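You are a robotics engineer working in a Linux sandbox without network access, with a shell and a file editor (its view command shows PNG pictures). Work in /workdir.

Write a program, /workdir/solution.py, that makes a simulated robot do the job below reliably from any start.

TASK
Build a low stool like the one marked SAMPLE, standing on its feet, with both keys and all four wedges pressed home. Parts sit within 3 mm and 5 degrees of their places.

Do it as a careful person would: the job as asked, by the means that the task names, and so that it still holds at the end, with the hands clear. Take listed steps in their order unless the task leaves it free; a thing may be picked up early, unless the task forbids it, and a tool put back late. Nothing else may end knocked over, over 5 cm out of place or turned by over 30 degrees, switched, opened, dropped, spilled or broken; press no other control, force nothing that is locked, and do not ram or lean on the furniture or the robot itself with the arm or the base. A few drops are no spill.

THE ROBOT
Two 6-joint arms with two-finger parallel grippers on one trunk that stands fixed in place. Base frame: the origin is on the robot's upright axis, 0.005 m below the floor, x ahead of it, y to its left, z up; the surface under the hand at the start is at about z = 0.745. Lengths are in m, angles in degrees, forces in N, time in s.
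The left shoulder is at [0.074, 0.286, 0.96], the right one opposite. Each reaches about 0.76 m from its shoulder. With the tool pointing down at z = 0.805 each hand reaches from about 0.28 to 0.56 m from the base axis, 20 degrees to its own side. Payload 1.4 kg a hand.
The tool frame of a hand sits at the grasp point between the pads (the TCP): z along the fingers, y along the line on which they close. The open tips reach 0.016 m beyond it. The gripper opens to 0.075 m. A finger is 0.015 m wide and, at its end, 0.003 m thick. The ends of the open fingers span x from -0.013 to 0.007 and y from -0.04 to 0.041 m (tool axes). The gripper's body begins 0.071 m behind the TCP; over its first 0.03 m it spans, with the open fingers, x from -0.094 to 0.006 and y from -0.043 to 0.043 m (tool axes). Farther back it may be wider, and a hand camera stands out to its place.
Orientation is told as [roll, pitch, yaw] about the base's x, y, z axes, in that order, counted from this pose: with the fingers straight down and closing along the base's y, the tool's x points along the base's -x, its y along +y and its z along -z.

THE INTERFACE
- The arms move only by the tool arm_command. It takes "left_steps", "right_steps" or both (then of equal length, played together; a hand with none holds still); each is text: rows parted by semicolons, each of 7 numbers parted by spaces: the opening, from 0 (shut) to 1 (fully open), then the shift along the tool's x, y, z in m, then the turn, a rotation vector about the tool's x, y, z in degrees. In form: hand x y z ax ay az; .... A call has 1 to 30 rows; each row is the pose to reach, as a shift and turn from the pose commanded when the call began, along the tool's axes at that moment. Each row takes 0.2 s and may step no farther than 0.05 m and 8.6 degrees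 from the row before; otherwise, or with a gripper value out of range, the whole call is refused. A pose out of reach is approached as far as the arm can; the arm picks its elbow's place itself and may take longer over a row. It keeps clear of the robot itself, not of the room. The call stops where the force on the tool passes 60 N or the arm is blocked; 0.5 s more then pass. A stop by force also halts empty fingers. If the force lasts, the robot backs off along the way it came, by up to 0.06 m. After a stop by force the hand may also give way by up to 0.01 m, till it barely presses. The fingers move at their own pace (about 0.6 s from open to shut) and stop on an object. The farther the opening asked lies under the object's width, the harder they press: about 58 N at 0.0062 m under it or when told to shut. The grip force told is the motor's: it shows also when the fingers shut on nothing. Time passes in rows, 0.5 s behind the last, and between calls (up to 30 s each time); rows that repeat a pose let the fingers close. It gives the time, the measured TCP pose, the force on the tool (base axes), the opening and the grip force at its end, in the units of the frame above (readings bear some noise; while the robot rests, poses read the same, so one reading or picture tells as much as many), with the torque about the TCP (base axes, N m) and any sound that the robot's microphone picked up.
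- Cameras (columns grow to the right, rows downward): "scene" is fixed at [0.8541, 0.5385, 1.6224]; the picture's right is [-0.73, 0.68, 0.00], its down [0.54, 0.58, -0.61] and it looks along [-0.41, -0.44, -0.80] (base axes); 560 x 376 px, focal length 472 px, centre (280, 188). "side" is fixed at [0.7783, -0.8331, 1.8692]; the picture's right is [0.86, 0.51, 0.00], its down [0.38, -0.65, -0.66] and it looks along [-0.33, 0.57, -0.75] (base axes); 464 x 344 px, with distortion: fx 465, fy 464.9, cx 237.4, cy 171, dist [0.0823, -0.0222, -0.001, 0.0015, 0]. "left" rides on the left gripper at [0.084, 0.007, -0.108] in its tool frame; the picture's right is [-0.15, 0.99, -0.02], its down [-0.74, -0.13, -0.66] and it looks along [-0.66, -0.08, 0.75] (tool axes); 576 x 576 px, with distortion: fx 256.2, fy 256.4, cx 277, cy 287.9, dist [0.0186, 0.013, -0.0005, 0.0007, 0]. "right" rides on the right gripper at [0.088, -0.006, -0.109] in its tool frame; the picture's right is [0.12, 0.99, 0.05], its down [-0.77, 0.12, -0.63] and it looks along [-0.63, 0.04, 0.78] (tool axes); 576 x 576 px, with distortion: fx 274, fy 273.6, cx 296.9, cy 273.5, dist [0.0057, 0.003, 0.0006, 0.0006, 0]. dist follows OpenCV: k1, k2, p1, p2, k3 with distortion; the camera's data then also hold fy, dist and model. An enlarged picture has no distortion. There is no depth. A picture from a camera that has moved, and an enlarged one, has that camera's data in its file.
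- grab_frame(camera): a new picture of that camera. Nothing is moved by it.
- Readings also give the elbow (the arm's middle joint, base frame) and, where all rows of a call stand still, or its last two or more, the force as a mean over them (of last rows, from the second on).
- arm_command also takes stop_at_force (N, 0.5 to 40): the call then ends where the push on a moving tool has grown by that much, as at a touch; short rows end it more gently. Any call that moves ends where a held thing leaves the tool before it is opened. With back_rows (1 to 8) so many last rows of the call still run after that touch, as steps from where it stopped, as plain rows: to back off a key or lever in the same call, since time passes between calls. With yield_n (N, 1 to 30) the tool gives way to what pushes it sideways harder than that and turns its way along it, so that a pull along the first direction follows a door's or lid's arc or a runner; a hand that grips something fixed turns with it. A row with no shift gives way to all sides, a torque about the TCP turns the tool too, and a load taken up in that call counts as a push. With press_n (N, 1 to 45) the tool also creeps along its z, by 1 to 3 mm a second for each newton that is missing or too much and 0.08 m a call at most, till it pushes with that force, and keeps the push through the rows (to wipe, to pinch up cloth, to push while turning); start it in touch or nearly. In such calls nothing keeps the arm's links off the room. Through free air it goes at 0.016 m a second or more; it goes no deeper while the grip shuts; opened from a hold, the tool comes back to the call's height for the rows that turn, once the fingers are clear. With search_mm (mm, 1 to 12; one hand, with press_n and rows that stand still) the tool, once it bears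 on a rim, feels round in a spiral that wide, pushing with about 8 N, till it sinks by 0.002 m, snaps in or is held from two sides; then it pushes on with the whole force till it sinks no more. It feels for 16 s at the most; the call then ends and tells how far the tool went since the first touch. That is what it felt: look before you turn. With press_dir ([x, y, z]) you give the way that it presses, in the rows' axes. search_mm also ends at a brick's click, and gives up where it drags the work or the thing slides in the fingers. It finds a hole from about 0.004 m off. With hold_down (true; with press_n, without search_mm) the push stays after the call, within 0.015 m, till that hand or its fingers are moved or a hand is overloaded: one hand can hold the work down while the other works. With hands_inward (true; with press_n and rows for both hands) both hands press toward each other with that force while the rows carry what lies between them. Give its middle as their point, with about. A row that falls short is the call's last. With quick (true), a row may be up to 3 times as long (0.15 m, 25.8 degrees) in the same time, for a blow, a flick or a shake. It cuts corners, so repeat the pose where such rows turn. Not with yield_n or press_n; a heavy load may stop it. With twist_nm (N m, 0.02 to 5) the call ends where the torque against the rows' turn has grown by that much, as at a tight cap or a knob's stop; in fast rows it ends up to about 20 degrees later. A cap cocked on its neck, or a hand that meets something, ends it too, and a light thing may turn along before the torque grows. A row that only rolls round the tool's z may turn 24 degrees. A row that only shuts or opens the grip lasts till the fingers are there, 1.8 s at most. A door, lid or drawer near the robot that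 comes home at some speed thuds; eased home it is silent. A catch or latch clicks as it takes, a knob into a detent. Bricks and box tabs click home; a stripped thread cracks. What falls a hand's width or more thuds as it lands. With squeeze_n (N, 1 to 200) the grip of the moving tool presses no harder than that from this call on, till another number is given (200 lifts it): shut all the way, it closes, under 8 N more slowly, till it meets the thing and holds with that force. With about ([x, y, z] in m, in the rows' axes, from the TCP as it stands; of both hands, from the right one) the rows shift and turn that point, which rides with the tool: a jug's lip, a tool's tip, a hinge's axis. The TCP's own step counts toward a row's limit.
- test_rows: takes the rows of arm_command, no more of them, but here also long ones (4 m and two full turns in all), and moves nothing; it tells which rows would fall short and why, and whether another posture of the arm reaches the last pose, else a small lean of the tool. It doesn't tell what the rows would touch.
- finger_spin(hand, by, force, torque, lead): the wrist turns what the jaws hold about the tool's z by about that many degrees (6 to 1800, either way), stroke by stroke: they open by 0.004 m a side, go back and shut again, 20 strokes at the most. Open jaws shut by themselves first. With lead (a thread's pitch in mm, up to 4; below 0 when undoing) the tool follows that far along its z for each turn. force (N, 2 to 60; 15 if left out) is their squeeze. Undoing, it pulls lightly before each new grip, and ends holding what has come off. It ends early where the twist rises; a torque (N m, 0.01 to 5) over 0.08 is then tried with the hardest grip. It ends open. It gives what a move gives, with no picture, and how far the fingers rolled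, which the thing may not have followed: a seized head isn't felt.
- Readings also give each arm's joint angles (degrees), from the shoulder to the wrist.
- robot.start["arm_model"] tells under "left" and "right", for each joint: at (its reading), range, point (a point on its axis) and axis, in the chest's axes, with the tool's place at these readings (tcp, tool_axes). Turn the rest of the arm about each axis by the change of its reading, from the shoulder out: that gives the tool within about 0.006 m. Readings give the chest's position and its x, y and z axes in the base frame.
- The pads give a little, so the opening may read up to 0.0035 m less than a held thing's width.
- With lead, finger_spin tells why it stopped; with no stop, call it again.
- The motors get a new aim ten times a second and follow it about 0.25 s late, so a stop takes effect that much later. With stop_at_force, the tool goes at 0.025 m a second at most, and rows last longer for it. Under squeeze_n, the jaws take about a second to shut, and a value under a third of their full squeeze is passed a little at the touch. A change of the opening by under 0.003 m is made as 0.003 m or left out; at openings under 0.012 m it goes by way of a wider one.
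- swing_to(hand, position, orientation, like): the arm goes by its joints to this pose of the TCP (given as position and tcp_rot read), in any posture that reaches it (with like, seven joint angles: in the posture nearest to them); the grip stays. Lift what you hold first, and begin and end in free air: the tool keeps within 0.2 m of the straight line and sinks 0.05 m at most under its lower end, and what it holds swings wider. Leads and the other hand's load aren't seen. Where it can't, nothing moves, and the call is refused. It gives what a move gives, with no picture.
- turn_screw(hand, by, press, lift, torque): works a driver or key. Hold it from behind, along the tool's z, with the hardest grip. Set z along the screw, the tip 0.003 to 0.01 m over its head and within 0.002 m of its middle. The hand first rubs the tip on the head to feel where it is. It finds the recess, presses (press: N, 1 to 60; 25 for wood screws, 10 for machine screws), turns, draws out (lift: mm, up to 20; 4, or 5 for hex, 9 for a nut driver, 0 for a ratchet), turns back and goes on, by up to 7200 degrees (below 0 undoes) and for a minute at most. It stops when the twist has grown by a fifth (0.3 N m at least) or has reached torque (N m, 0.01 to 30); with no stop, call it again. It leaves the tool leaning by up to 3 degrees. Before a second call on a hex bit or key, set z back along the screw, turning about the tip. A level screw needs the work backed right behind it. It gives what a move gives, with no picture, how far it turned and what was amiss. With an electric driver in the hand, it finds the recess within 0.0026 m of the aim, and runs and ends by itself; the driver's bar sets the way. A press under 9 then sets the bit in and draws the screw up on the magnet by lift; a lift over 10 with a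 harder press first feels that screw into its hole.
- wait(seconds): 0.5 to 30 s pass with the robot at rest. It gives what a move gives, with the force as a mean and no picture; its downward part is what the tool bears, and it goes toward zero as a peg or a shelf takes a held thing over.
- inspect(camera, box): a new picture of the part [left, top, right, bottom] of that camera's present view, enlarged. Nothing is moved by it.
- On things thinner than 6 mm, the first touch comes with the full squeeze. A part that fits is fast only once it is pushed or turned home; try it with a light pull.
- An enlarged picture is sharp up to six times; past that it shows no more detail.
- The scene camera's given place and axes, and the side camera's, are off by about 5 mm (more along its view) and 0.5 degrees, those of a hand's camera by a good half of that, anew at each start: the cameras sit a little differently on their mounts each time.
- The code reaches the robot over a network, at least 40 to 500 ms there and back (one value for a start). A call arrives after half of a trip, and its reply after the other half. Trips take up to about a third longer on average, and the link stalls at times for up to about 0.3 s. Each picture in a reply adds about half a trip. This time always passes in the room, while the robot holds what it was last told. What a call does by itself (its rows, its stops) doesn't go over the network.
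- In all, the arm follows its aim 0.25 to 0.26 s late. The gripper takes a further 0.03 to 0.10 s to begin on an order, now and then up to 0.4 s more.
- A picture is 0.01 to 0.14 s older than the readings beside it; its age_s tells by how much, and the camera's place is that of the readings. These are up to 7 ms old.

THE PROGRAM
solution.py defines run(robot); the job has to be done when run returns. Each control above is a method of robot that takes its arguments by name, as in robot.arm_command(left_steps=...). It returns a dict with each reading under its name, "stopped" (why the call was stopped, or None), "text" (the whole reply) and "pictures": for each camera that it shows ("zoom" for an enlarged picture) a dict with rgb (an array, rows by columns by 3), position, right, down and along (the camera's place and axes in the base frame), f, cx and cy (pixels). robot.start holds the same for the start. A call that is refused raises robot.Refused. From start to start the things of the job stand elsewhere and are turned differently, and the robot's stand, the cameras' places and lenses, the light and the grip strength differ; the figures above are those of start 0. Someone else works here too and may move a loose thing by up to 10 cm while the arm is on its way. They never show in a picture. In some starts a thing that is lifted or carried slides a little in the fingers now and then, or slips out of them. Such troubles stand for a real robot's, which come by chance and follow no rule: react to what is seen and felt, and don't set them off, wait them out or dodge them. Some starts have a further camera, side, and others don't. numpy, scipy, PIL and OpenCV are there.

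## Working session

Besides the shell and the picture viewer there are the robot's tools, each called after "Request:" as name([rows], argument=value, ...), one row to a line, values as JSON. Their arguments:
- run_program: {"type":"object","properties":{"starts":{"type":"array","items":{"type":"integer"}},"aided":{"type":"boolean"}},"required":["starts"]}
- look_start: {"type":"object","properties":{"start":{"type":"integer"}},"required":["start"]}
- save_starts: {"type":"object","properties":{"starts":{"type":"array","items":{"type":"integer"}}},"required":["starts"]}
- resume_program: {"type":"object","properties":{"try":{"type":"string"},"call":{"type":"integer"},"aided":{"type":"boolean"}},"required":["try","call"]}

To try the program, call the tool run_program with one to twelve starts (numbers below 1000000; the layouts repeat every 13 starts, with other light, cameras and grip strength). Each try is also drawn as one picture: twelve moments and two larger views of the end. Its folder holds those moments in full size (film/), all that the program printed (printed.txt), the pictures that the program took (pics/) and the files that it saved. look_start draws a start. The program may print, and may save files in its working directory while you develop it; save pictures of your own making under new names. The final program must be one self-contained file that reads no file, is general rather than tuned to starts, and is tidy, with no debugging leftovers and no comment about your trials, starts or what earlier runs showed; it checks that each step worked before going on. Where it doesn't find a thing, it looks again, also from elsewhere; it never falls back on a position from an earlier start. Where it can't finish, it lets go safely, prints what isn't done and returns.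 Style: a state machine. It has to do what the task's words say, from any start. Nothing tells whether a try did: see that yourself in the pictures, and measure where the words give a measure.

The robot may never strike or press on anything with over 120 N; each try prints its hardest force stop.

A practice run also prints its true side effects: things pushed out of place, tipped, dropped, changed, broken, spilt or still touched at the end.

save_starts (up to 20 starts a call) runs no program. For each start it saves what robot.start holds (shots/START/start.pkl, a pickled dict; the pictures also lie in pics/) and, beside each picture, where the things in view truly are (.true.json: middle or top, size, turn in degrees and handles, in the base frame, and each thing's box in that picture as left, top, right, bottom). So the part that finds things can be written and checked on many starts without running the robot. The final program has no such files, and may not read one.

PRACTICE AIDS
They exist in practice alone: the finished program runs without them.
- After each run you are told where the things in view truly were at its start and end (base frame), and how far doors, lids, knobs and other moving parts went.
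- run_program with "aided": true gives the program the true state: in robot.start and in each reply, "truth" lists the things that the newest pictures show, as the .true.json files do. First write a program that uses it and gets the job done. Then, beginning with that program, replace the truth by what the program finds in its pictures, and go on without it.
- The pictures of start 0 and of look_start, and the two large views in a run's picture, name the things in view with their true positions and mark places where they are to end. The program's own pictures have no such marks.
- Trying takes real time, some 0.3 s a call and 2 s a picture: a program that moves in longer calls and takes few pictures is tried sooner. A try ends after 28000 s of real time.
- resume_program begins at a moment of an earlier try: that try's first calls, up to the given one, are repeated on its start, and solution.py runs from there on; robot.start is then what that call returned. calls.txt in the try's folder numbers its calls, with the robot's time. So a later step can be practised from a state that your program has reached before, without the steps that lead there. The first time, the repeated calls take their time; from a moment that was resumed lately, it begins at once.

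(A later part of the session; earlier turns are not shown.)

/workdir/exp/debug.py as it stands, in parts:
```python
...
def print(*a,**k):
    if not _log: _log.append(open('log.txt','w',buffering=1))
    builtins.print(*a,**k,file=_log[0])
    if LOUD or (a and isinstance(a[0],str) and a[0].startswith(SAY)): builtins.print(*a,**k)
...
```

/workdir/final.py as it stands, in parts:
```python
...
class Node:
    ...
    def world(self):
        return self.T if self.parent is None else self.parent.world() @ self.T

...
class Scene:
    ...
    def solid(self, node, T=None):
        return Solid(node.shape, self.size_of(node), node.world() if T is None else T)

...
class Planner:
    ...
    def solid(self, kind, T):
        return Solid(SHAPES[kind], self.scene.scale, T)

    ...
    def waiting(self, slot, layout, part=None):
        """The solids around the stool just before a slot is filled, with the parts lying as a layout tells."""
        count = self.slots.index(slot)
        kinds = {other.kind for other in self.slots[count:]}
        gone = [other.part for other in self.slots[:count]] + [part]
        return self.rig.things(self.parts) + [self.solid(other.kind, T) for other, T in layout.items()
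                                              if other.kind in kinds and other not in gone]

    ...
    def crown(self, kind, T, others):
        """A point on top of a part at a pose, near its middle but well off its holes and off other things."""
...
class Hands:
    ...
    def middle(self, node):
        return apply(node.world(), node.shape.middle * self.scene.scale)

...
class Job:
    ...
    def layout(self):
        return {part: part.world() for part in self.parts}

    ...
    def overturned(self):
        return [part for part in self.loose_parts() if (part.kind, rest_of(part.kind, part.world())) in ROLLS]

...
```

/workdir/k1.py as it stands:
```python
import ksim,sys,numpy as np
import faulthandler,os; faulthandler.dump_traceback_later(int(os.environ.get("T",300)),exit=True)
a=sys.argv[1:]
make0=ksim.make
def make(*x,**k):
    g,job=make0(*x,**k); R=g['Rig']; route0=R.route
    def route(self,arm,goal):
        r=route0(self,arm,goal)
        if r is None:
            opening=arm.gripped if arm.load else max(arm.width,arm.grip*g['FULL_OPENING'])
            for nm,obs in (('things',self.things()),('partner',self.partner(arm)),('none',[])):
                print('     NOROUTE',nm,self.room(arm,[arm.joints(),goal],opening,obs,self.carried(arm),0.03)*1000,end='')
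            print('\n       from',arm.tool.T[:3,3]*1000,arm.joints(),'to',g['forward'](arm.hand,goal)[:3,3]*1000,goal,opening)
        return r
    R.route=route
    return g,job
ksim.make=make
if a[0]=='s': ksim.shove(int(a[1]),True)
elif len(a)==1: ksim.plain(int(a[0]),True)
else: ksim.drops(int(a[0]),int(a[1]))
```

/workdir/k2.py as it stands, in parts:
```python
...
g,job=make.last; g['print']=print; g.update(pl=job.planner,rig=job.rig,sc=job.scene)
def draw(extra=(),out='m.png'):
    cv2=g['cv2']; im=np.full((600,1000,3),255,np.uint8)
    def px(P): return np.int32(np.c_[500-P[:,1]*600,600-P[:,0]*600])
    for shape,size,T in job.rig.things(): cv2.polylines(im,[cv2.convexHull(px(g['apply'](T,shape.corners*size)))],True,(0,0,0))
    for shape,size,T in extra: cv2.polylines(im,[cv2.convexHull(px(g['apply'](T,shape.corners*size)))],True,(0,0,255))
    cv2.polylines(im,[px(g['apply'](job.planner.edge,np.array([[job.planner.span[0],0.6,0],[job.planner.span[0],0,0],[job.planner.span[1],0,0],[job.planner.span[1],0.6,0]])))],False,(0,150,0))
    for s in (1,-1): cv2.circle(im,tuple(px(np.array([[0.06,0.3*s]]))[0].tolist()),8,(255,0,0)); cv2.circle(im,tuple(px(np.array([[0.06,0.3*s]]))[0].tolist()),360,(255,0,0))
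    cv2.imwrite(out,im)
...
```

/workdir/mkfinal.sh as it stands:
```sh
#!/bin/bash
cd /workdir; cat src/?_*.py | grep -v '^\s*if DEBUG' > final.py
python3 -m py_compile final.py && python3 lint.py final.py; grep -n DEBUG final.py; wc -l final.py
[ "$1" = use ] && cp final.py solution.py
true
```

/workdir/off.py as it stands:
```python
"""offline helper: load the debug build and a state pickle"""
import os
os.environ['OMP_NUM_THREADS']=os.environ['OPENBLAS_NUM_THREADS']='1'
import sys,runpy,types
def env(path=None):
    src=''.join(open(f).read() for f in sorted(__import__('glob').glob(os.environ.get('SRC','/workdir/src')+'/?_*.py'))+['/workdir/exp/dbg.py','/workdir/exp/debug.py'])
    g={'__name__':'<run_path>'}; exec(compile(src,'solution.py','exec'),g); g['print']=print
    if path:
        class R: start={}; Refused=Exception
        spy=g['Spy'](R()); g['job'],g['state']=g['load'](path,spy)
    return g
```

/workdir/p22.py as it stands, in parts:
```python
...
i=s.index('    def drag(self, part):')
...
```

```bash
cd /workdir && (SRC=/workdir/src_v14a T=200 timeout 220 python3 k1.py 1 1 2>&1 | head -14); timeout 250 python3 k2.py 1 1 1 <<'E' 2>&1 | tail -12
part=job.overturned()[0]; lay=job.layout()
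others=pl.waiting(pl.slots[0],lay,part)
print(pl.crown(part.kind,part.world(),others), job.hands.middle(part), pl.crown(part.kind,part.world(),[]))
draw([sc.solid(part)])
E
```

```text
> measure_bench
  take stretcher right [ 513. -254.] 162 rest 0 -> [ 465. -534.] 174
DROP stretcher rest 1 at [ 676. -416.] yaw -96
Setback in clear_site: dropped
> search
> tip_part
Setback in drag_part: no stretcher can be brought to its place
> tip_part
Setback in drag_part: no stretcher can be brought to its place
> tip_part
Setback in drag_part: no stretcher can be brought to its place
> tip_part
Setback in drag_part: no stretcher can be brought to its place
> tip_part
> measure_bench
  take stretcher right [ 513. -254.] 162 rest 0 -> [ 465. -534.] 174
DROP stretcher rest 1 at [ 676. -416.] yaw -96
Setback in clear_site: dropped
> search
drop 1 1 stretcher rest 1 at [ 676. -416.] yaw -96 ok takes 0  0s
[ 0.7 -0.4  0.8] [ 0.7 -0.4  0.8] [ 0.7 -0.4  0.8]
```

View /workdir/m.png

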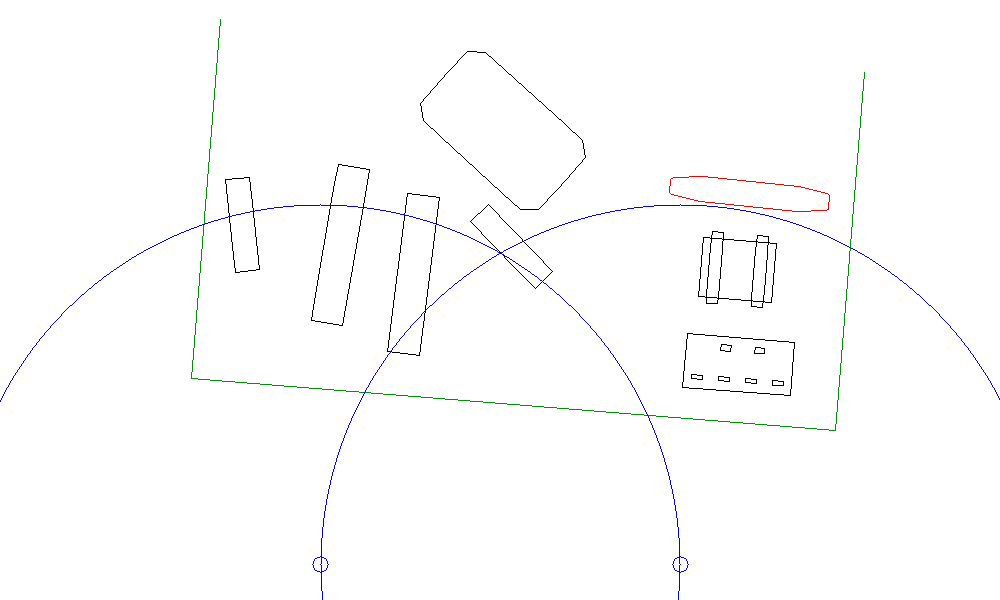

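```bash
cd /workdir && sleep 200; grep -c ' ok ' frozen/r1.txt; grep -v ' ok ' frozen/r1.txt; pkill -9 -f ksim.py; rm -rf src_v14; cp -r src src_v14; cp solution.py solution_v13.py; ./mkfinal.sh use; awk 'length>120{print FILENAME": "FNR}' solution.py; head -30 solution.py; grep -n "open(\|pickle\|DEBUG\|truth" solution.py
```

```text
88
drop 1 1 stretcher rest 1 at [ 676. -416.] yaw -96 FAIL takes 0 {'drag_part: no stretcher can be brought to its place': 15} 212s
drop 2 15 wedge rest 1 at [518.  22.] yaw -175 FAIL takes 0 {'drag_part: no wedge can be brought to its place': 13} 91s
drop 4 5 end rest 1 at [713. 178.] yaw 141 FAIL takes 26  43s
drop 4 6 stretcher rest 1 at [ 668. -217.] yaw -158 FAIL takes 6 {'drag_part: no stretcher can be brought to its place': 11} 78s
drop 4 7 end rest 1 at [418. 164.] yaw -85 FAIL takes 9 {'drag_part: no end can be brought to its place': 7} 17s
3544 final.py
"""Build a knock-down stool like the sample, with two soft arms and plain cameras.

A model of the scene holds the poses of all parts, of both tools and of the cameras, with their uncertainty. Each
picture corrects it by matching the model's edges, so the hands are steered by what is seen, not by their readings.

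The state machine (Job) works in this order:
  1. find all parts, choose a site that both arms reach, clear it and set the two feet on it;
  2. stand the first end in its foot and hold it, while the other hand threads the stretcher into it;
  3. stand the second end in its foot, slide it over the stretcher and push the frame shut;
  4. start both keys in the stretcher's slots and press them home;
  5. lay both boards over the ends' tenons;
  6. start the four wedges and press them till they snap;
  7. inspect the stool, put the hands away and report.
Every step is checked by a look or by touch. After a setback the hands are freed, lost parts are searched for, and
the work goes on from what is found.
"""

import collections
import contextlib
import copy
import functools
import itertools
import math

import cv2
import numpy as np
from scipy.spatial import ConvexHull
from scipy.spatial.transform import Rotation

# ----------------------------------------------------------------------------
2732:        if self.threaded and self.frame_is_open():
3261:    def frame_is_open(self):
```

```bash
cd /workdir && for c in "4 5" "4 7"; do SRC=/workdir/src_v14a T=200 timeout 220 python3 k1.py $c 2>&1 | tail -1; done & 
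cd /workdir && for c in "4 6" "2 15"; do SRC=/workdir/src_v14a T=200 timeout 220 python3 k1.py $c 2>&1 | tail -1; done; wait
```

```text
drop 4 5 end rest 1 at [713. 178.] yaw 141 FAIL takes 26  37s
drop 4 6 stretcher rest 1 at [ 668. -217.] yaw -158 FAIL takes 6 {'drag_part: no stretcher can be brought to its place': 11} 71s
drop 4 7 end rest 1 at [418. 164.] yaw -85 FAIL takes 9 {'drag_part: no end can be brought to its place': 7} 48s
drop 2 15 wedge rest 1 at [518.  22.] yaw -175 FAIL takes 0 {'drag_part: no wedge can be brought to its place': 13} 93s
```

Request:
run_program(starts=[113,114,115,116,117,118,119,120,121,122,123,124])

```text
start 113: the program ran to its end; ended at 1390 s after 890 calls; force stops 0; side effects: none; picture: runs/104_start113/film.png
truly, at the start (base frame, m): stool stretcher middle [0.499, -0.057, 0.756], turned 94.0 degrees; stool end middle [0.617, -0.261, 0.808], turned -86.0 degrees; stool foot middle [0.632, 0.052, 0.746], turned -91.0 degrees; seat board middle [0.513, 0.24, 0.743], turned 12.0 degrees; tusk key middle [0.488, -0.298, 0.769], turned -86.0 degrees; stool end middle [0.622, -0.336, 0.808], turned -86.0 degrees; stool foot middle [0.519, 0.444, 0.746], turned -89.0 degrees; seat board middle [0.504, 0.338, 0.743], turned 0.0 degrees; tusk key middle [0.492, -0.355, 0.769], turned -86.0 degrees; tenon wedge middle [0.433, -0.258, 0.759], turned -86.0 degrees; tenon wedge middle [0.436, -0.303, 0.759], turned -86.0 degrees; tenon wedge middle [0.439, -0.348, 0.759], turned -86.0 degrees; tenon wedge middle [0.442, -0.393, 0.759], turned -86.0 degrees
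truly, at the end (base frame, m): stool stretcher middle [0.443, -0.046, 0.808], turned 90.0 degrees; stool end middle [0.444, 0.044, 0.81], turned -91.0 degrees; stool foot middle [0.443, 0.044, 0.746], turned -91.0 degrees; seat board middle [0.475, -0.046, 0.869], turned -91.0 degrees; tusk key middle [0.444, 0.06, 0.821], turned -90.0 degrees; stool end middle [0.442, -0.135, 0.81], turned -91.0 degrees; stool foot middle [0.442, -0.135, 0.746], turned -91.0 degrees; seat board middle [0.411, -0.045, 0.869], turned -90.0 degrees; tusk key middle [0.442, -0.151, 0.82], turned 89.0 degrees; tenon wedge middle [0.412, 0.044, 0.882], turned -90.0 degrees; tenon wedge middle [0.476, 0.043, 0.882], turned -91.0 degrees; tenon wedge middle [0.41, -0.134, 0.882], turned -92.0 degrees; tenon wedge middle [0.474, -0.135, 0.882], turned -90.0 degrees
Setback in start_pin: the key isn't where it should be
Done: the stool is built.

start 114: the program ran to its end; ended at 1401 s after 853 calls; force stops 0; side effects: none; picture: runs/104_start114/film.png
truly, at the start (base frame, m): stool stretcher middle [0.677, -0.047, 0.77], turned -178.0 degrees; stool end middle [0.603, -0.165, 0.822], turned -83.0 degrees; stool foot middle [0.489, 0.077, 0.76], turned 97.0 degrees; seat board middle [0.437, 0.258, 0.758], turned 31.0 degrees; tusk key middle [0.476, -0.21, 0.783], turned -83.0 degrees; stool end middle [0.612, -0.24, 0.822], turned -83.0 degrees; stool foot middle [0.543, 0.604, 0.76], turned 161.0 degrees; seat board middle [0.549, 0.447, 0.758], turned -156.0 degrees; tusk key middle [0.483, -0.266, 0.783], turned -83.0 degrees; tenon wedge middle [0.42, -0.172, 0.774], turned -83.0 degrees; tenon wedge middle [0.425, -0.217, 0.774], turned -83.0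 degrees; tenon wedge middle [0.43, -0.262, 0.774], turned -83.0 degrees; tenon wedge middle [0.436, -0.306, 0.774], turned -83.0 degrees
truly, at the end (base frame, m): stool stretcher middle [0.424, 0.002, 0.822], turned -80.0 degrees; stool end middle [0.41, 0.09, 0.824], turned -80.0 degrees; stool foot middle [0.41, 0.09, 0.76], turned 100.0 degrees; seat board middle [0.393, -0.004, 0.883], turned -80.0 degrees; tusk key middle [0.407, 0.105, 0.835], turned -80.0 degrees; stool end middle [0.439, -0.086, 0.824], turned -80.0 degrees; stool foot middle [0.439, -0.086, 0.76], turned 100.0 degrees; seat board middle [0.456, 0.007, 0.883], turned 100.0 degrees; tusk key middle [0.442, -0.102, 0.835], turned 100.0 degrees; tenon wedge middle [0.378, 0.084, 0.896], turned -80.0 degrees; tenon wedge middle [0.441, 0.095, 0.896], turned -80.0 degrees; tenon wedge middle [0.408, -0.092, 0.896], turned -81.0 degrees; tenon wedge middle [0.471, -0.081, 0.896], turned -80.0 degrees
Done: the stool is built.

start 115: the program ran to its end; ended at 1341 s after 881 calls; force stops 0; side effects: none; picture: runs/104_start115/film.png
truly, at the start (base frame, m): stool stretcher middle [0.477, -0.211, 0.766], turned 86.0 degrees; stool end middle [0.511, -0.432, 0.82], turned -99.0 degrees; stool foot middle [0.599, -0.16, 0.757], turned -30.0 degrees; seat board middle [0.527, 0.081, 0.754], turned -23.0 degrees; tusk key middle [0.377, -0.44, 0.78], turned -99.0 degrees; stool end middle [0.499, -0.508, 0.82], turned -99.0 degrees; stool foot middle [0.63, 0.293, 0.757], turned -147.0 degrees; seat board middle [0.537, 0.191, 0.754], turned -14.0 degrees; tusk key middle [0.368, -0.498, 0.78], turned -99.0 degrees; tenon wedge middle [0.331, -0.387,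 0.77], turned -99.0 degrees; tenon wedge middle [0.324, -0.433, 0.77], turned -99.0 degrees; tenon wedge middle [0.317, -0.479, 0.77], turned -99.0 degrees; tenon wedge middle [0.31, -0.525, 0.77], turned -99.0 degrees
truly, at the end (base frame, m): stool stretcher middle [0.396, -0.168, 0.82], turned 81.0 degrees; stool end middle [0.41, -0.077, 0.822], turned -99.0 degrees; stool foot middle [0.381, -0.258, 0.757], turned -99.0 degrees; seat board middle [0.428, -0.173, 0.883], turned 81.0 degrees; tusk key middle [0.413, -0.061, 0.833], turned 81.0 degrees; stool end middle [0.381, -0.258, 0.822], turned 81.0 degrees; stool foot middle [0.411, -0.077, 0.757], turned -99.0 degrees; seat board middle [0.363, -0.162, 0.883], turned -99.0 degrees; tusk key middle [0.379, -0.274, 0.833], turned 81.0 degrees; tenon wedge middle [0.378, -0.072, 0.896], turned -100.0 degrees; tenon wedge middle [0.443, -0.082, 0.896], turned -99.0 degrees; tenon wedge middle [0.349, -0.253, 0.896], turned -100.0 degrees; tenon wedge middle [0.413, -0.263, 0.896], turned -99.0 degrees
Setback in fetch_part: the board isn't where it should be
Done: the stool is built.

start 116: the program ran to its end; ended at 1120 s after 944 calls; force stops 0; side effects: none; picture: runs/104_start116/film.png
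truly, at the start (base frame, m): stool stretcher middle [0.467, -0.015, 0.752], turned -82.0 degrees; stool end middle [0.596, -0.25, 0.806], turned -93.0 degrees; stool foot middle [0.582, 0.079, 0.742], turned 60.0 degrees; seat board middle [0.536, 0.236, 0.739], turned -10.0 degrees; tusk key middle [0.464, -0.273, 0.765], turned -93.0 degrees; stool end middle [0.592, -0.328, 0.806], turned -93.0 degrees; stool foot middle [0.572, 0.483, 0.742], turned -81.0 degrees; seat board middle [0.549, 0.358, 0.739], turned -3.0 degrees; tusk key middle [0.461, -0.331, 0.765], turned -93.0 degrees; tenon wedge middle [0.413, -0.224, 0.756], turned -93.0 degrees; tenon wedge middle [0.411, -0.271, 0.756], turned -93.0 degrees; tenon wedge middle [0.408, -0.317, 0.756], turned -93.0 degrees; tenon wedge middle [0.406, -0.364, 0.756], turned -93.0 degrees
truly, at the end (base frame, m): stool stretcher middle [0.454, -0.048, 0.806], turned -88.0 degrees; stool end middle [0.45, 0.044, 0.808], turned -89.0 degrees; stool foot middle [0.458, -0.141, 0.742], turned 91.0 degrees; seat board middle [0.421, -0.048, 0.869], turned -88.0 degrees; tusk key middle [0.449, 0.061, 0.818], turned -88.0 degrees; stool end middle [0.458, -0.14, 0.808], turned -89.0 degrees; stool foot middle [0.45, 0.044, 0.742], turned -89.0 degrees; seat board middle [0.487, -0.047, 0.869], turned -88.0 degrees; tusk key middle [0.458, -0.156, 0.819], turned 92.0 degrees; tenon wedge middle [0.417, 0.044, 0.882], turned -88.0 degrees; tenon wedge middle [0.491, -0.139, 0.882], turned 92.0 degrees; tenon wedge middle [0.483, 0.045, 0.882], turned -89.0 degrees; tenon wedge middle [0.425, -0.14, 0.882], turned -90.0 degrees
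Setback in fetch_part: the end isn't where it should be
Setback in start_pin: stopped in row 10 (right hand): the held thing left the tool; the commanded pose is now the measured one
Done: the stool is built.

start 117: the program ran to its end; ended at 1201 s after 1004 calls; force stops 0; side effects: none; picture: runs/104_start117/film.png
truly, at the start (base frame, m): stool stretcher middle [0.498, -0.254, 0.767], turned 179.0 degrees; stool end middle [0.473, -0.36, 0.822], turned -96.0 degrees; stool foot middle [0.365, 0.092, 0.757], turned -157.0 degrees; seat board middle [0.44, -0.082, 0.754], turned 40.0 degrees; tusk key middle [0.341, -0.376, 0.78], turned -96.0 degrees; stool end middle [0.465, -0.439, 0.822], turned -96.0 degrees; stool foot middle [0.546, 0.133, 0.757], turned 173.0 degrees; seat board middle [0.358, 0.399, 0.754], turned 81.0 degrees; tusk key middle [0.334, -0.435, 0.78], turned -96.0 degrees; tenon wedge middle [0.291, -0.324, 0.771], turned -96.0 degrees; tenon wedge middle [0.286, -0.371, 0.771], turned -96.0 degrees; tenon wedge middle [0.281, -0.418, 0.771], turned -96.0 degrees; tenon wedge middle [0.276, -0.466, 0.771], turned -96.0 degrees
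truly, at the end (base frame, m): stool stretcher middle [0.381, -0.09, 0.822], turned -89.0 degrees; stool end middle [0.38, 0.004, 0.824], turned -89.0 degrees; stool foot middle [0.38, 0.004, 0.757], turned -89.0 degrees; seat board middle [0.415, -0.09, 0.886], turned 91.0 degrees; tusk key middle [0.38, 0.02, 0.835], turned 90.0 degrees; stool end middle [0.383, -0.184, 0.824], turned -90.0 degrees; stool foot middle [0.383, -0.184, 0.757], turned -89.0 degrees; seat board middle [0.348, -0.091, 0.886], turned -89.0 degrees; tusk key middle [0.383, -0.201, 0.834], turned 91.0 degrees; tenon wedge middle [0.347, 0.003, 0.899], turned -90.0 degrees; tenon wedge middle [0.414, 0.004, 0.899], turned 91.0 degrees; tenon wedge middle [0.349, -0.184, 0.899], turned -90.0 degrees; tenon wedge middle [0.416, -0.184, 0.899], turned -89.0 degrees
Setback in fetch_part: stopped in row 6 (left hand): the held thing left the tool; the commanded pose is now the measured one
Setback in fetch_part: the wedge isn't where it should be
Done: the stool is built.

start 118: the program ran to its end; ended at 1128 s after 983 calls; force stops 0; side effects: none; picture: runs/104_start118/film.png
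truly, at the start (base frame, m): stool stretcher middle [0.504, -0.264, 0.759], turned -7.0 degrees; stool end middle [0.541, -0.368, 0.812], turned -95.0 degrees; stool foot middle [0.591, -0.017, 0.75], turned 129.0 degrees; seat board middle [0.538, 0.144, 0.747], turned 3.0 degrees; tusk key middle [0.407, -0.385, 0.772], turned -95.0 degrees; stool end middle [0.534, -0.443, 0.812], turned -95.0 degrees; stool foot middle [0.631, 0.421, 0.75], turned 98.0 degrees; seat board middle [0.588, 0.245, 0.747], turned 165.0 degrees; tusk key middle [0.402, -0.441, 0.772], turned -95.0 degrees; tenon wedge middle [0.36, -0.336, 0.763], turned -95.0 degrees; tenon wedge middle [0.356, -0.381, 0.763], turned -95.0 degrees; tenon wedge middle [0.351, -0.426, 0.763], turned -95.0 degrees; tenon wedge middle [0.347, -0.471, 0.763], turned -95.0 degrees
truly, at the end (base frame, m): stool stretcher middle [0.426, -0.115, 0.811], turned 88.0 degrees; stool end middle [0.429, -0.026, 0.814], turned -92.0 degrees; stool foot middle [0.429, -0.025, 0.75], turned 88.0 degrees; seat board middle [0.394, -0.115, 0.873], turned -92.0 degrees; tusk key middle [0.429, -0.01, 0.824], turned 88.0 degrees; stool end middle [0.423, -0.205, 0.814], turned 88.0 degrees; stool foot middle [0.423, -0.205, 0.75], turned 88.0 degrees; seat board middle [0.458, -0.116, 0.873], turned 88.0 degrees; tusk key middle [0.423, -0.221, 0.824], turned -92.0 degrees; tenon wedge middle [0.397, -0.025, 0.886], turned -92.0 degrees; tenon wedge middle [0.461, -0.027, 0.886], turned -91.0 degrees; tenon wedge middle [0.391, -0.204, 0.886], turned -92.0 degrees; tenon wedge middle [0.455, -0.206, 0.886], turned -91.0 degrees
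Done: the stool is built.

start 119: the program ran to its end; ended at 1046 s after 832 calls; force stops 0; side effects: none; picture: runs/104_start119/film.png
truly, at the start (base frame, m): stool stretcher middle [0.605, 0.14, 0.758], turned -99.0 degrees; stool end middle [0.622, -0.1, 0.81], turned -83.0 degrees; stool foot middle [0.477, 0.062, 0.748], turned 9.0 degrees; seat board middle [0.53, 0.407, 0.746], turned 35.0 degrees; tusk key middle [0.495, -0.144, 0.771], turned -83.0 degrees; stool end middle [0.631, -0.173, 0.81], turned -83.0 degrees; stool foot middle [0.385, 0.656, 0.748], turned -111.0 degrees; seat board middle [0.493, 0.553, 0.746], turned 12.0 degrees; tusk key middle [0.501, -0.2, 0.771], turned -83.0 degrees; tenon wedge middle [0.439, -0.107, 0.761], turned -83.0 degrees; tenon wedge middle [0.444, -0.152, 0.761], turned -83.0 degrees; tenon wedge middle [0.449, -0.196, 0.761], turned -83.0 degrees; tenon wedge middle [0.455, -0.24, 0.761], turned -83.0 degrees
truly, at the end (base frame, m): stool stretcher middle [0.44, 0.062, 0.809], turned 100.0 degrees; stool end middle [0.424, 0.148, 0.811], turned -80.0 degrees; stool foot middle [0.424, 0.149, 0.748], turned 100.0 degrees; seat board middle [0.409, 0.056, 0.87], turned -80.0 degrees; tusk key middle [0.421, 0.164, 0.822], turned -80.0 degrees; stool end middle [0.455, -0.025, 0.811], turned -80.0 degrees; stool foot middle [0.455, -0.025, 0.748], turned -80.0 degrees; seat board middle [0.47, 0.067, 0.87], turned -80.0 degrees; tusk key middle [0.458, -0.04, 0.822], turned 100.0 degrees; tenon wedge middle [0.393, 0.143, 0.882], turned -79.0 degrees; tenon wedge middle [0.455, 0.154, 0.882], turned -80.0 degrees; tenon wedge middle [0.424, -0.031, 0.882], turned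 -80.0 degrees; tenon wedge middle [0.486, -0.02, 0.882], turned -79.0 degrees
Done: the stool is built.

start 120: the program ran to its end; ended at 1184 s after 861 calls; force stops 0; side effects: none; picture: runs/104_start120/film.png
truly, at the start (base frame, m): stool stretcher middle [0.446, 0.048, 0.755], turned -151.0 degrees; stool end middle [0.485, -0.203, 0.808], turned -94.0 degrees; stool foot middle [0.546, 0.198, 0.745], turned -137.0 degrees; seat board middle [0.441, 0.336, 0.743], turned -4.0 degrees; tusk key middle [0.352, -0.224, 0.768], turned -94.0 degrees; stool end middle [0.48, -0.279, 0.808], turned -94.0 degrees; stool foot middle [0.512, 0.515, 0.745], turned 66.0 degrees; seat board middle [0.441, 0.434, 0.743], turned 174.0 degrees; tusk key middle [0.349, -0.281, 0.768], turned -94.0 degrees; tenon wedge middle [0.303, -0.175, 0.759], turned -94.0 degrees; tenon wedge middle [0.3, -0.221, 0.759], turned -94.0 degrees; tenon wedge middle [0.297, -0.267, 0.759], turned -94.0 degrees; tenon wedge middle [0.294, -0.313, 0.759], turned -94.0 degrees; sample stool middle [0.774, 0.16, 0.817], turned -111.0 degrees
truly, at the end (base frame, m): stool stretcher middle [0.353, 0.001, 0.808], turned -87.0 degrees; stool end middle [0.347, 0.091, 0.81], turned -88.0 degrees; stool foot middle [0.348, 0.092, 0.745], turned -88.0 degrees; seat board middle [0.32, -0.001, 0.871], turned -87.0 degrees; tusk key middle [0.347, 0.108, 0.821], turned -87.0 degrees; stool end middle [0.358, -0.09, 0.81], turned -88.0 degrees; stool foot middle [0.358, -0.09, 0.745], turned 92.0 degrees; seat board middle [0.385, 0.002, 0.871], turned 93.0 degrees; tusk key middle [0.359, -0.106, 0.821], turned -87.0 degrees; tenon wedge middle [0.315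, 0.09, 0.883], turned -88.0 degrees; tenon wedge middle [0.38, 0.092, 0.883], turned -87.0 degrees; tenon wedge middle [0.325, -0.091, 0.883], turned -88.0 degrees; tenon wedge middle [0.39, -0.089, 0.883], turned -87.0 degrees
Done: the stool is built.

start 121: the program ran to its end; ended at 1385 s after 890 calls; force stops 0; side effects: none; picture: runs/104_start121/film.png
truly, at the start (base frame, m): stool stretcher middle [0.63, 0.028, 0.763], turned -162.0 degrees; stool end middle [0.637, -0.086, 0.816], turned -77.0 degrees; stool foot middle [0.438, 0.346, 0.754], turned 0.0 degrees; seat board middle [0.516, 0.183, 0.751], turned 0.0 degrees; tusk key middle [0.516, -0.144, 0.777], turned -77.0 degrees; stool end middle [0.654, -0.16, 0.816], turned -77.0 degrees; stool foot middle [0.404, 0.596, 0.754], turned -36.0 degrees; seat board middle [0.438, 0.502, 0.751], turned 26.0 degrees; tusk key middle [0.528, -0.199, 0.777], turned -77.0 degrees; tenon wedge middle [0.455, -0.112, 0.767], turned -77.0 degrees; tenon wedge middle [0.465, -0.156, 0.767], turned -77.0 degrees; tenon wedge middle [0.475, -0.201, 0.767], turned -77.0 degrees; tenon wedge middle [0.485, -0.245, 0.767], turned -77.0 degrees
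truly, at the end (base frame, m): stool stretcher middle [0.427, 0.131, 0.816], turned -80.0 degrees; stool end middle [0.411, 0.22, 0.818], turned -80.0 degrees; stool foot middle [0.443, 0.043, 0.754], turned -80.0 degrees; seat board middle [0.459, 0.137, 0.878], turned -80.0 degrees; tusk key middle [0.408, 0.236, 0.829], turned -80.0 degrees; stool end middle [0.443, 0.043, 0.818], turned -80.0 degrees; stool foot middle [0.411, 0.221, 0.754], turned -79.0 degrees; seat board middle [0.396, 0.125, 0.878], turned -79.0 degrees; tusk key middle [0.447, 0.027, 0.828], turned 101.0 degrees; tenon wedge middle [0.379, 0.214, 0.89], turned -80.0 degrees; tenon wedge middle [0.412, 0.037, 0.89], turned -80.0 degrees; tenon wedge middle [0.443, 0.225, 0.89], turned -80.0 degrees; tenon wedge middle [0.475, 0.049, 0.89], turned -79.0 degrees
Not done; not in its place: key.

start 122: the program ran to its end; ended at 1037 s after 866 calls; force stops 0; side effects: none; picture: runs/104_start122/film.png
truly, at the start (base frame, m): stool stretcher middle [0.44, -0.108, 0.757], turned -17.0 degrees; stool end middle [0.493, -0.332, 0.81], turned -97.0 degrees; stool foot middle [0.463, 0.048, 0.748], turned 77.0 degrees; seat board middle [0.459, 0.22, 0.745], turned -4.0 degrees; tusk key middle [0.359, -0.345, 0.77], turned -97.0 degrees; stool end middle [0.484, -0.406, 0.81], turned -97.0 degrees; stool foot middle [0.369, 0.403, 0.748], turned -16.0 degrees; seat board middle [0.542, 0.289, 0.745], turned -3.0 degrees; tusk key middle [0.352, -0.401, 0.77], turned -97.0 degrees; tenon wedge middle [0.313, -0.295, 0.761], turned -97.0 degrees; tenon wedge middle [0.307, -0.34, 0.761], turned -97.0 degrees; tenon wedge middle [0.302, -0.384, 0.761], turned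 -97.0 degrees; tenon wedge middle [0.297, -0.429, 0.761], turned -97.0 degrees
truly, at the end (base frame, m): stool stretcher middle [0.383, -0.103, 0.809], turned 90.0 degrees; stool end middle [0.383, -0.014, 0.812], turned -90.0 degrees; stool foot middle [0.383, -0.193, 0.748], turned 90.0 degrees; seat board middle [0.351, -0.103, 0.871], turned -90.0 degrees; tusk key middle [0.383, 0.002, 0.822], turned -90.0 degrees; stool end middle [0.383, -0.193, 0.812], turned 90.0 degrees; stool foot middle [0.384, -0.014, 0.748], turned -90.0 degrees; seat board middle [0.415, -0.104, 0.871], turned -90.0 degrees; tusk key middle [0.383, -0.209, 0.822], turned 90.0 degrees; tenon wedge middle [0.351, -0.014, 0.883], turned -90.0 degrees; tenon wedge middle [0.415, -0.014, 0.883], turned -90.0 degrees; tenon wedge middle [0.351, -0.193, 0.883], turned -91.0 degrees; tenon wedge middle [0.415, -0.193, 0.883], turned -90.0 degrees
Done: the stool is built.

start 123: the program ran to its end; ended at 1004 s after 831 calls; force stops 0; side effects: none; picture: runs/104_start123/film.png
truly, at the start (base frame, m): stool stretcher middle [0.457, -0.335, 0.76], turned -17.0 degrees; stool end middle [0.434, -0.446, 0.814], turned -102.0 degrees; stool foot middle [0.495, -0.199, 0.75], turned 16.0 degrees; seat board middle [0.472, 0.013, 0.747], turned -7.0 degrees; tusk key middle [0.3, -0.449, 0.773], turned -102.0 degrees; stool end middle [0.419, -0.522, 0.814], turned -102.0 degrees; stool foot middle [0.532, 0.315, 0.75], turned 1.0 degrees; seat board middle [0.57, 0.122, 0.747], turned -11.0 degrees; tusk key middle [0.288, -0.505, 0.773], turned -102.0 degrees; tenon wedge middle [0.257, -0.394, 0.764], turned -102.0 degrees; tenon wedge middle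 [0.248, -0.439, 0.764], turned -102.0 degrees; tenon wedge middle [0.238, -0.484, 0.764], turned -102.0 degrees; tenon wedge middle [0.229, -0.53, 0.764], turned -102.0 degrees; sample stool middle [0.698, -0.145, 0.823], turned -161.0 degrees
truly, at the end (base frame, m): stool stretcher middle [0.367, -0.134, 0.814], turned 80.0 degrees; stool end middle [0.384, -0.044, 0.816], turned -100.0 degrees; stool foot middle [0.351, -0.225, 0.75], turned -100.0 degrees; seat board middle [0.399, -0.14, 0.877], turned 80.0 degrees; tusk key middle [0.386, -0.028, 0.827], turned 80.0 degrees; stool end middle [0.35, -0.225, 0.816], turned -101.0 degrees; stool foot middle [0.384, -0.044, 0.75], turned 80.0 degrees; seat board middle [0.335, -0.128, 0.877], turned -100.0 degrees; tusk key middle [0.348, -0.241, 0.827], turned -100.0 degrees; tenon wedge middle [0.351, -0.038, 0.889], turned 79.0 degrees; tenon wedge middle [0.416, -0.05, 0.889], turned 80.0 degrees; tenon wedge middle [0.318, -0.218, 0.89], turned -102.0 degrees; tenon wedge middle [0.383, -0.23, 0.89], turned -100.0 degrees
Done: the stool is built.

start 124: the program ran to its end; ended at 1224 s after 814 calls; force stops 0; side effects: none; picture: runs/104_start124/film.png
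truly, at the start (base frame, m): stool stretcher middle [0.419, -0.132, 0.768], turned -80.0 degrees; stool end middle [0.663, -0.306, 0.824], turned -75.0 degrees; stool foot middle [0.592, -0.036, 0.758], turned 42.0 degrees; seat board middle [0.455, 0.182, 0.755], turned 19.0 degrees; tusk key middle [0.544, -0.368, 0.782], turned -75.0 degrees; stool end middle [0.683, -0.382, 0.824], turned -75.0 degrees; stool foot middle [0.325, 0.428, 0.758], turned -53.0 degrees; seat board middle [0.477, 0.288, 0.755], turned 26.0 degrees; tusk key middle [0.56, -0.425, 0.782], turned -75.0 degrees; tenon wedge middle [0.48, -0.336, 0.772], turned -75.0 degrees; tenon wedge middle [0.492, -0.382, 0.772], turned -75.0 degrees; tenon wedge middle [0.504, -0.429, 0.772], turned -75.0 degrees; tenon wedge middle [0.516, -0.475, 0.772], turned -75.0 degrees
truly, at the end (base frame, m): stool stretcher middle [0.455, -0.091, 0.823], turned -71.0 degrees; stool end middle [0.425, -0.002, 0.826], turned -71.0 degrees; stool foot middle [0.424, -0.002, 0.758], turned 110.0 degrees; seat board middle [0.424, -0.103, 0.888], turned -71.0 degrees; tusk key middle [0.419, 0.013, 0.837], turned 109.0 degrees; stool end middle [0.486, -0.181, 0.826], turned -71.0 degrees; stool foot middle [0.486, -0.18, 0.758], turned -71.0 degrees; seat board middle [0.487, -0.08, 0.888], turned -71.0 degrees; tusk key middle [0.492, -0.196, 0.837], turned -71.0 degrees; tenon wedge middle [0.393, -0.014, 0.901], turned -71.0 degrees; tenon wedge middle [0.456, 0.009, 0.901], turned -70.0 degrees; tenon wedge middle [0.454, -0.192, 0.901], turned -72.0 degrees; tenon wedge middle [0.518, -0.169, 0.901], turned -71.0 degrees
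Done: the stool is built.
```

```bash
cd /workdir/runs/104_start121 && ls; ls film | head -30; ls pics | tail -24; tail -22 calls.txt | cut -c1-160; cat printed.txt
```

```text
calls.txt
film
film.png
pics
printed.txt
solution.py
00_0s.png
01_87s.png
02_164s.png
03_274s.png
04_451s.png
05_595s.png
06_686s.png
07_901s.png
08_1042s.png
09_1149s.png
10_1280s.png
11_1385s.png
919_zoom.json
919_zoom.png
920_scene.json
920_scene.png
921_side.json
921_side.png
924_left.json
924_left.png
925_zoom.json
925_zoom.png
926_zoom.json
926_zoom.png
927_zoom.json
927_zoom.png
930_right.json
930_right.png
931_zoom.json
931_zoom.png
932_zoom.json
932_zoom.png
933_zoom.json
933_zoom.png
934_zoom.json
934_zoom.png
869 1354.5 s arm_command
870 1356.7 s arm_command
871 1357.1 s grab_frame
872 1357.6 s inspect
873 1358.0 s inspect
874 1358.5 s inspect
875 1359.7 s grab_frame
876 1360.2 s grab_frame
877 1365.0 s arm_command
878 1368.1 s arm_command
879 1368.4 s grab_frame
880 1368.9 s inspect
881 1369.4 s inspect
882 1369.9 s inspect
883 1374.2 s arm_command
884 1377.5 s arm_command
885 1377.8 s grab_frame
886 1378.3 s inspect
887 1378.8 s inspect
888 1379.3 s inspect
889 1379.8 s inspect
890 1385.1 s arm_command
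Not done; not in its place: key.
```

View /workdir/runs/104_start121/film.png

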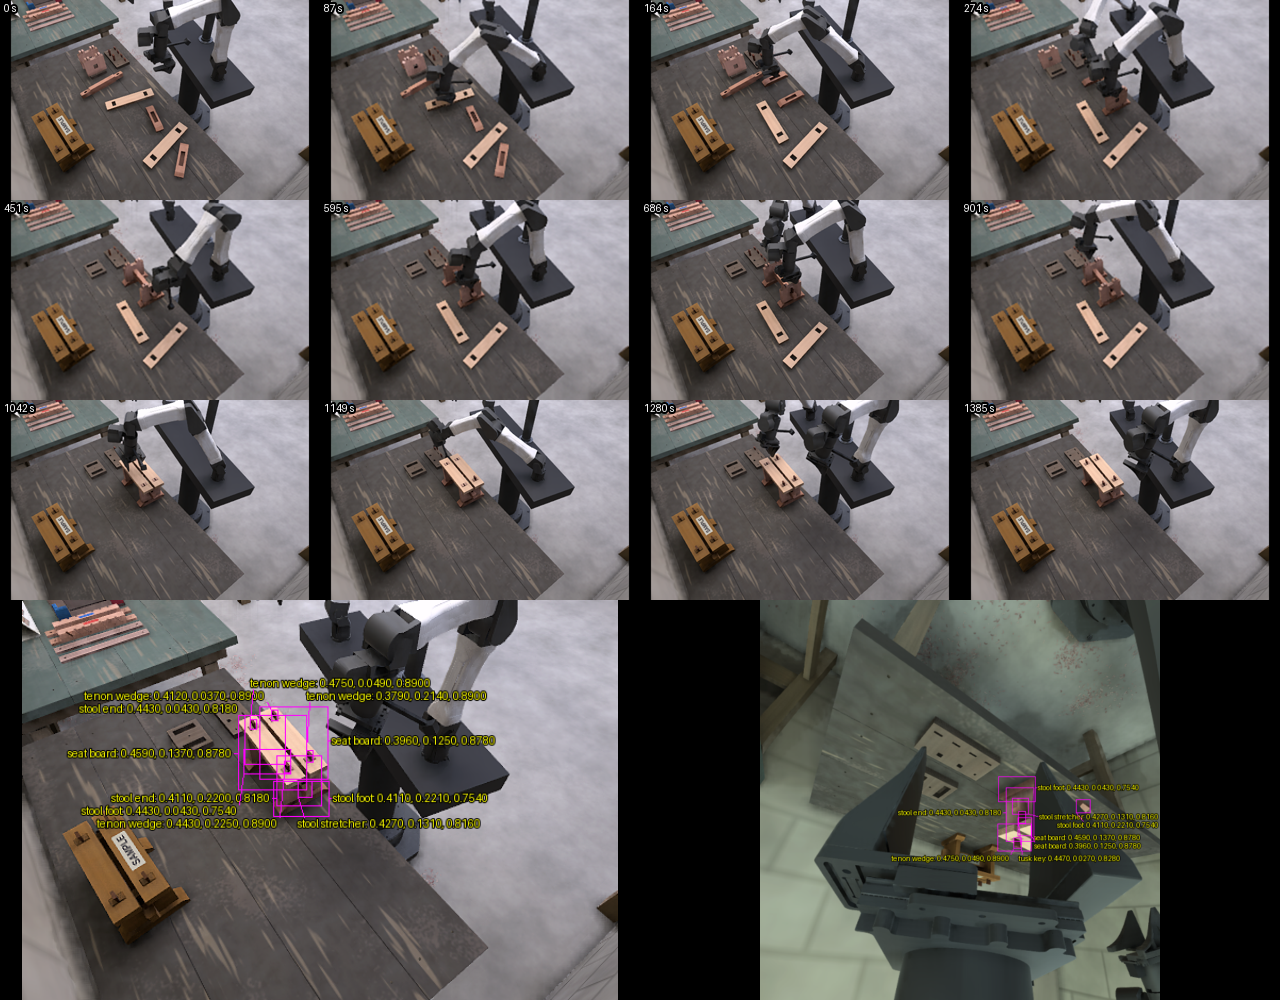

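```bash
cd /workdir/runs/104_start121/pics && python3 - <<'E'
import cv2,numpy as np
ims=[cv2.imread(f'{n}_zoom.png') for n in (925,926,927,931,932,933,934)]
print([i.shape for i in ims])
ims=[cv2.resize(i,(int(i.shape[1]*576/i.shape[0]),576)) for i in ims if i.shape[0]==i.shape[1]]
im=np.hstack(ims); im=(255*(im/255.)**0.6).astype(np.uint8)
cv2.imwrite('/workdir/m.png',im)
E
```

```text
[(348, 464, 3), (376, 560, 3), (576, 576, 3), (348, 464, 3), (376, 560, 3), (576, 576, 3), (576, 576, 3)]
```

View /workdir/m.png

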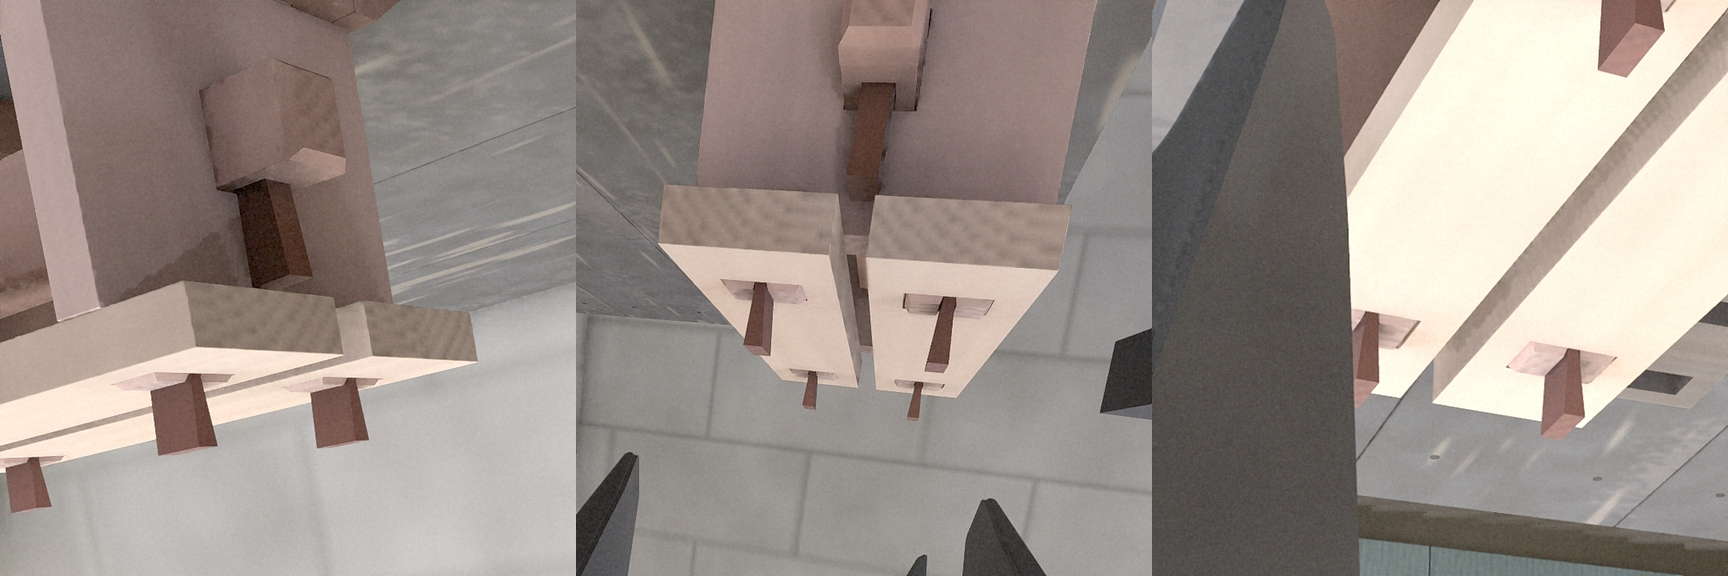

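```bash
cd /workdir && grep -n "^class \|    def \|^def " src/d_vision.py; sed -n '/^class Node/,/^class Scene/p' src/d_vision.py | head -120; sed -n '/    def add(/,/    def snapshot/p' src/d_vision.py | head -70; sed -n '/    def fit(/,/^$/p' src/d_vision.py; sed -n '/^class Finder/,/def missing/p' src/g_find.py; cat runs/104_start121/pics/933_zoom.json
```

```text
8:def camera_pose(data):
13:def lookup(image, points):
21:class View:
24:    def __init__(self, data, camera):
42:    def frozen(self):
48:    def project(self, points):
52:    def rays(self, pixels):
55:    def inside(self, pixels, margin=0.0):
59:    def slopes(self, blur):
68:class Node:
71:    def __init__(self, kind, parent, T, shape=None, stuff=None):
76:    def tracked(self):
79:    def world(self):
82:    def chain(self):
86:class Marks:
89:    def __init__(self, **arrays):
92:    def __len__(self):
95:    def __getitem__(self, which):
99:class Scene:
102:    def __init__(self, scale, scale_spread):
110:    def reserve(self, spreads):
118:    def tie(self, unknowns, others, matrix):
125:    def spread(millimetres, degrees):
128:    def add(self, node, millimetres=None, degrees=None):
134:    def loosen(self, node, millimetres, degrees, axes=None):
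140:    def reset(self, node, parent, T, millimetres, degrees, axes=None):
146:    def family(self, root):
149:    def size_of(self, node):
152:    def solid(self, node, T=None):
155:    def snapshot(self):
158:    def restore(self, base, step=None):
168:    def motion(self, node, points):
180:    def cast(self, view, pixels):
201:    def marks(self, view, spacing=6.0):
242:    def _classify(self, view, m):
264:    def _scores(view, m, shifts, blur):
276:    def search(self, sights, cov):
291:        def rate(guesses, blur):
322:    def seek(self, views, node):
331:    def match(view, m, reach):
351:    def _weights(self, view, m, strength):
357:    def _solve(self, views, base, step, reaches, skip=()):
378:    def agreement(self, views):
393:    def fit(self, views, step=None):
410:    def measure(self, view, root):
417:    def _lock_on(self, view, base, step, cov):
447:    def _narrowed(cov, information):
class Node:
    """A frame in the scene, posed against its parent; with a shape, it is a thing whose place is known."""

    def __init__(self, kind, parent, T, shape=None, stuff=None):
        self.kind, self.parent, self.T, self.shape, self.stuff = kind, parent, T, shape, stuff
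        self.unknowns, self.basis = None, np.eye(6)

    @property
    def tracked(self):
        return self.shape is not None and self.stuff != "robot"

    def world(self):
        return self.T if self.parent is None else self.parent.world() @ self.T

    def chain(self):
        return [self] + ([] if self.parent is None else self.parent.chain())


class Marks:
    """Points on the visible edges of things in one view, as arrays of equal length."""

    def __init__(self, **arrays):
        self.__dict__.update(arrays)

    def __len__(self):
        return len(self.pixel)

    def __getitem__(self, which):
        return Marks(**{name: values[which] for name, values in self.__dict__.items()})


class Scene:
    def add(self, node, millimetres=None, degrees=None):
        if millimetres is not None:
            node.unknowns = self.reserve(self.spread(millimetres, degrees))
        self.nodes.append(node)
        return node

    def loosen(self, node, millimetres, degrees, axes=None):
        """Allow that a node has moved along and about its own axes, or those of some pose."""
        R = np.eye(3) if axes is None else node.world()[:3, :3].T @ axes[:3, :3]
        root = np.kron(np.eye(2), R) * self.spread(millimetres, degrees)
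        self.cov[np.ix_(node.unknowns, node.unknowns)] += root @ root.T

    def reset(self, node, parent, T, millimetres, degrees, axes=None):
        """Forget what was known of a node and pose it afresh."""
        node.parent, node.T = parent, T
        self.cov[node.unknowns, :] = self.cov[:, node.unknowns] = 0
        self.loosen(node, millimetres, degrees, axes)

    def family(self, root):
        return [node for node in self.nodes if root in node.chain()]

    def size_of(self, node):
        return 1.0 if node.stuff == "robot" else self.scale

    def solid(self, node, T=None):
        return Solid(node.shape, self.size_of(node), node.world() if T is None else T)

    def snapshot(self):
    def fit(self, views, step=None):
        """Update the estimate from simultaneous views, perhaps from a first step on; return each thing's agreement."""
        base = self.snapshot()
        if step is None:
            step, cov = np.zeros(len(self.cov)), self.cov
            for view in views:
                step, cov = self._lock_on(view, base, step, cov)
        step, information = self._solve(views, base, step, (5.0, 3.0))
        self.restore(base, step)
        report = self.agreement(views)
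        doubted = [self.nodes.index(node) for node, (share, _) in report.items() if share < 0.45]
        if doubted:
            step, information = self._solve(views, base, step, (3.0,), doubted)
            self.restore(base, step)
        self.cov = self._narrowed(self.cov, information)
        return report

class Finder:
    """Finds things by their outline in wood colour, then tests each find by its edges."""

    def __init__(self, rig):
        self.rig, self.scene = rig, rig.scene
        self.sample = self._add("sample", rig.bench)
        self.end_rack, self.key_rack = (self._add(kind, rig.bench) for kind in RACKED)
        self.parts = [self._add(kind, rig.bench) for kind in LOOSE]
        for rack in (self.end_rack, self.key_rack):
            self.parts += [self._add(kind, rack, place) for kind, place in RACKED[rack.kind]]

    def _add(self, kind, parent, place=(0, 0, 0)):
        T = pose(np.array(place) * self.scene.scale / 1000)
        return self.scene.add(Node(kind, parent, T, None, "rack" if kind in RACKED else "wood"), (1.5, 1.5, 0.5), 1)

    def show(self, root, present):
        for node in self.scene.family(root):
            node.shape = SHAPES[node.kind] if present else None

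    def missing(self):
{"position": [0.4714, -0.2076, 0.9442], "right": [-0.9945, 0.019, -0.103], "down": [-0.1047, -0.1799, 0.9781], "along": [0.0001, 0.9835, 0.1809], "f": 656.6, "cx": 164.9, "cy": 588.2, "age_s": 0.044}
```

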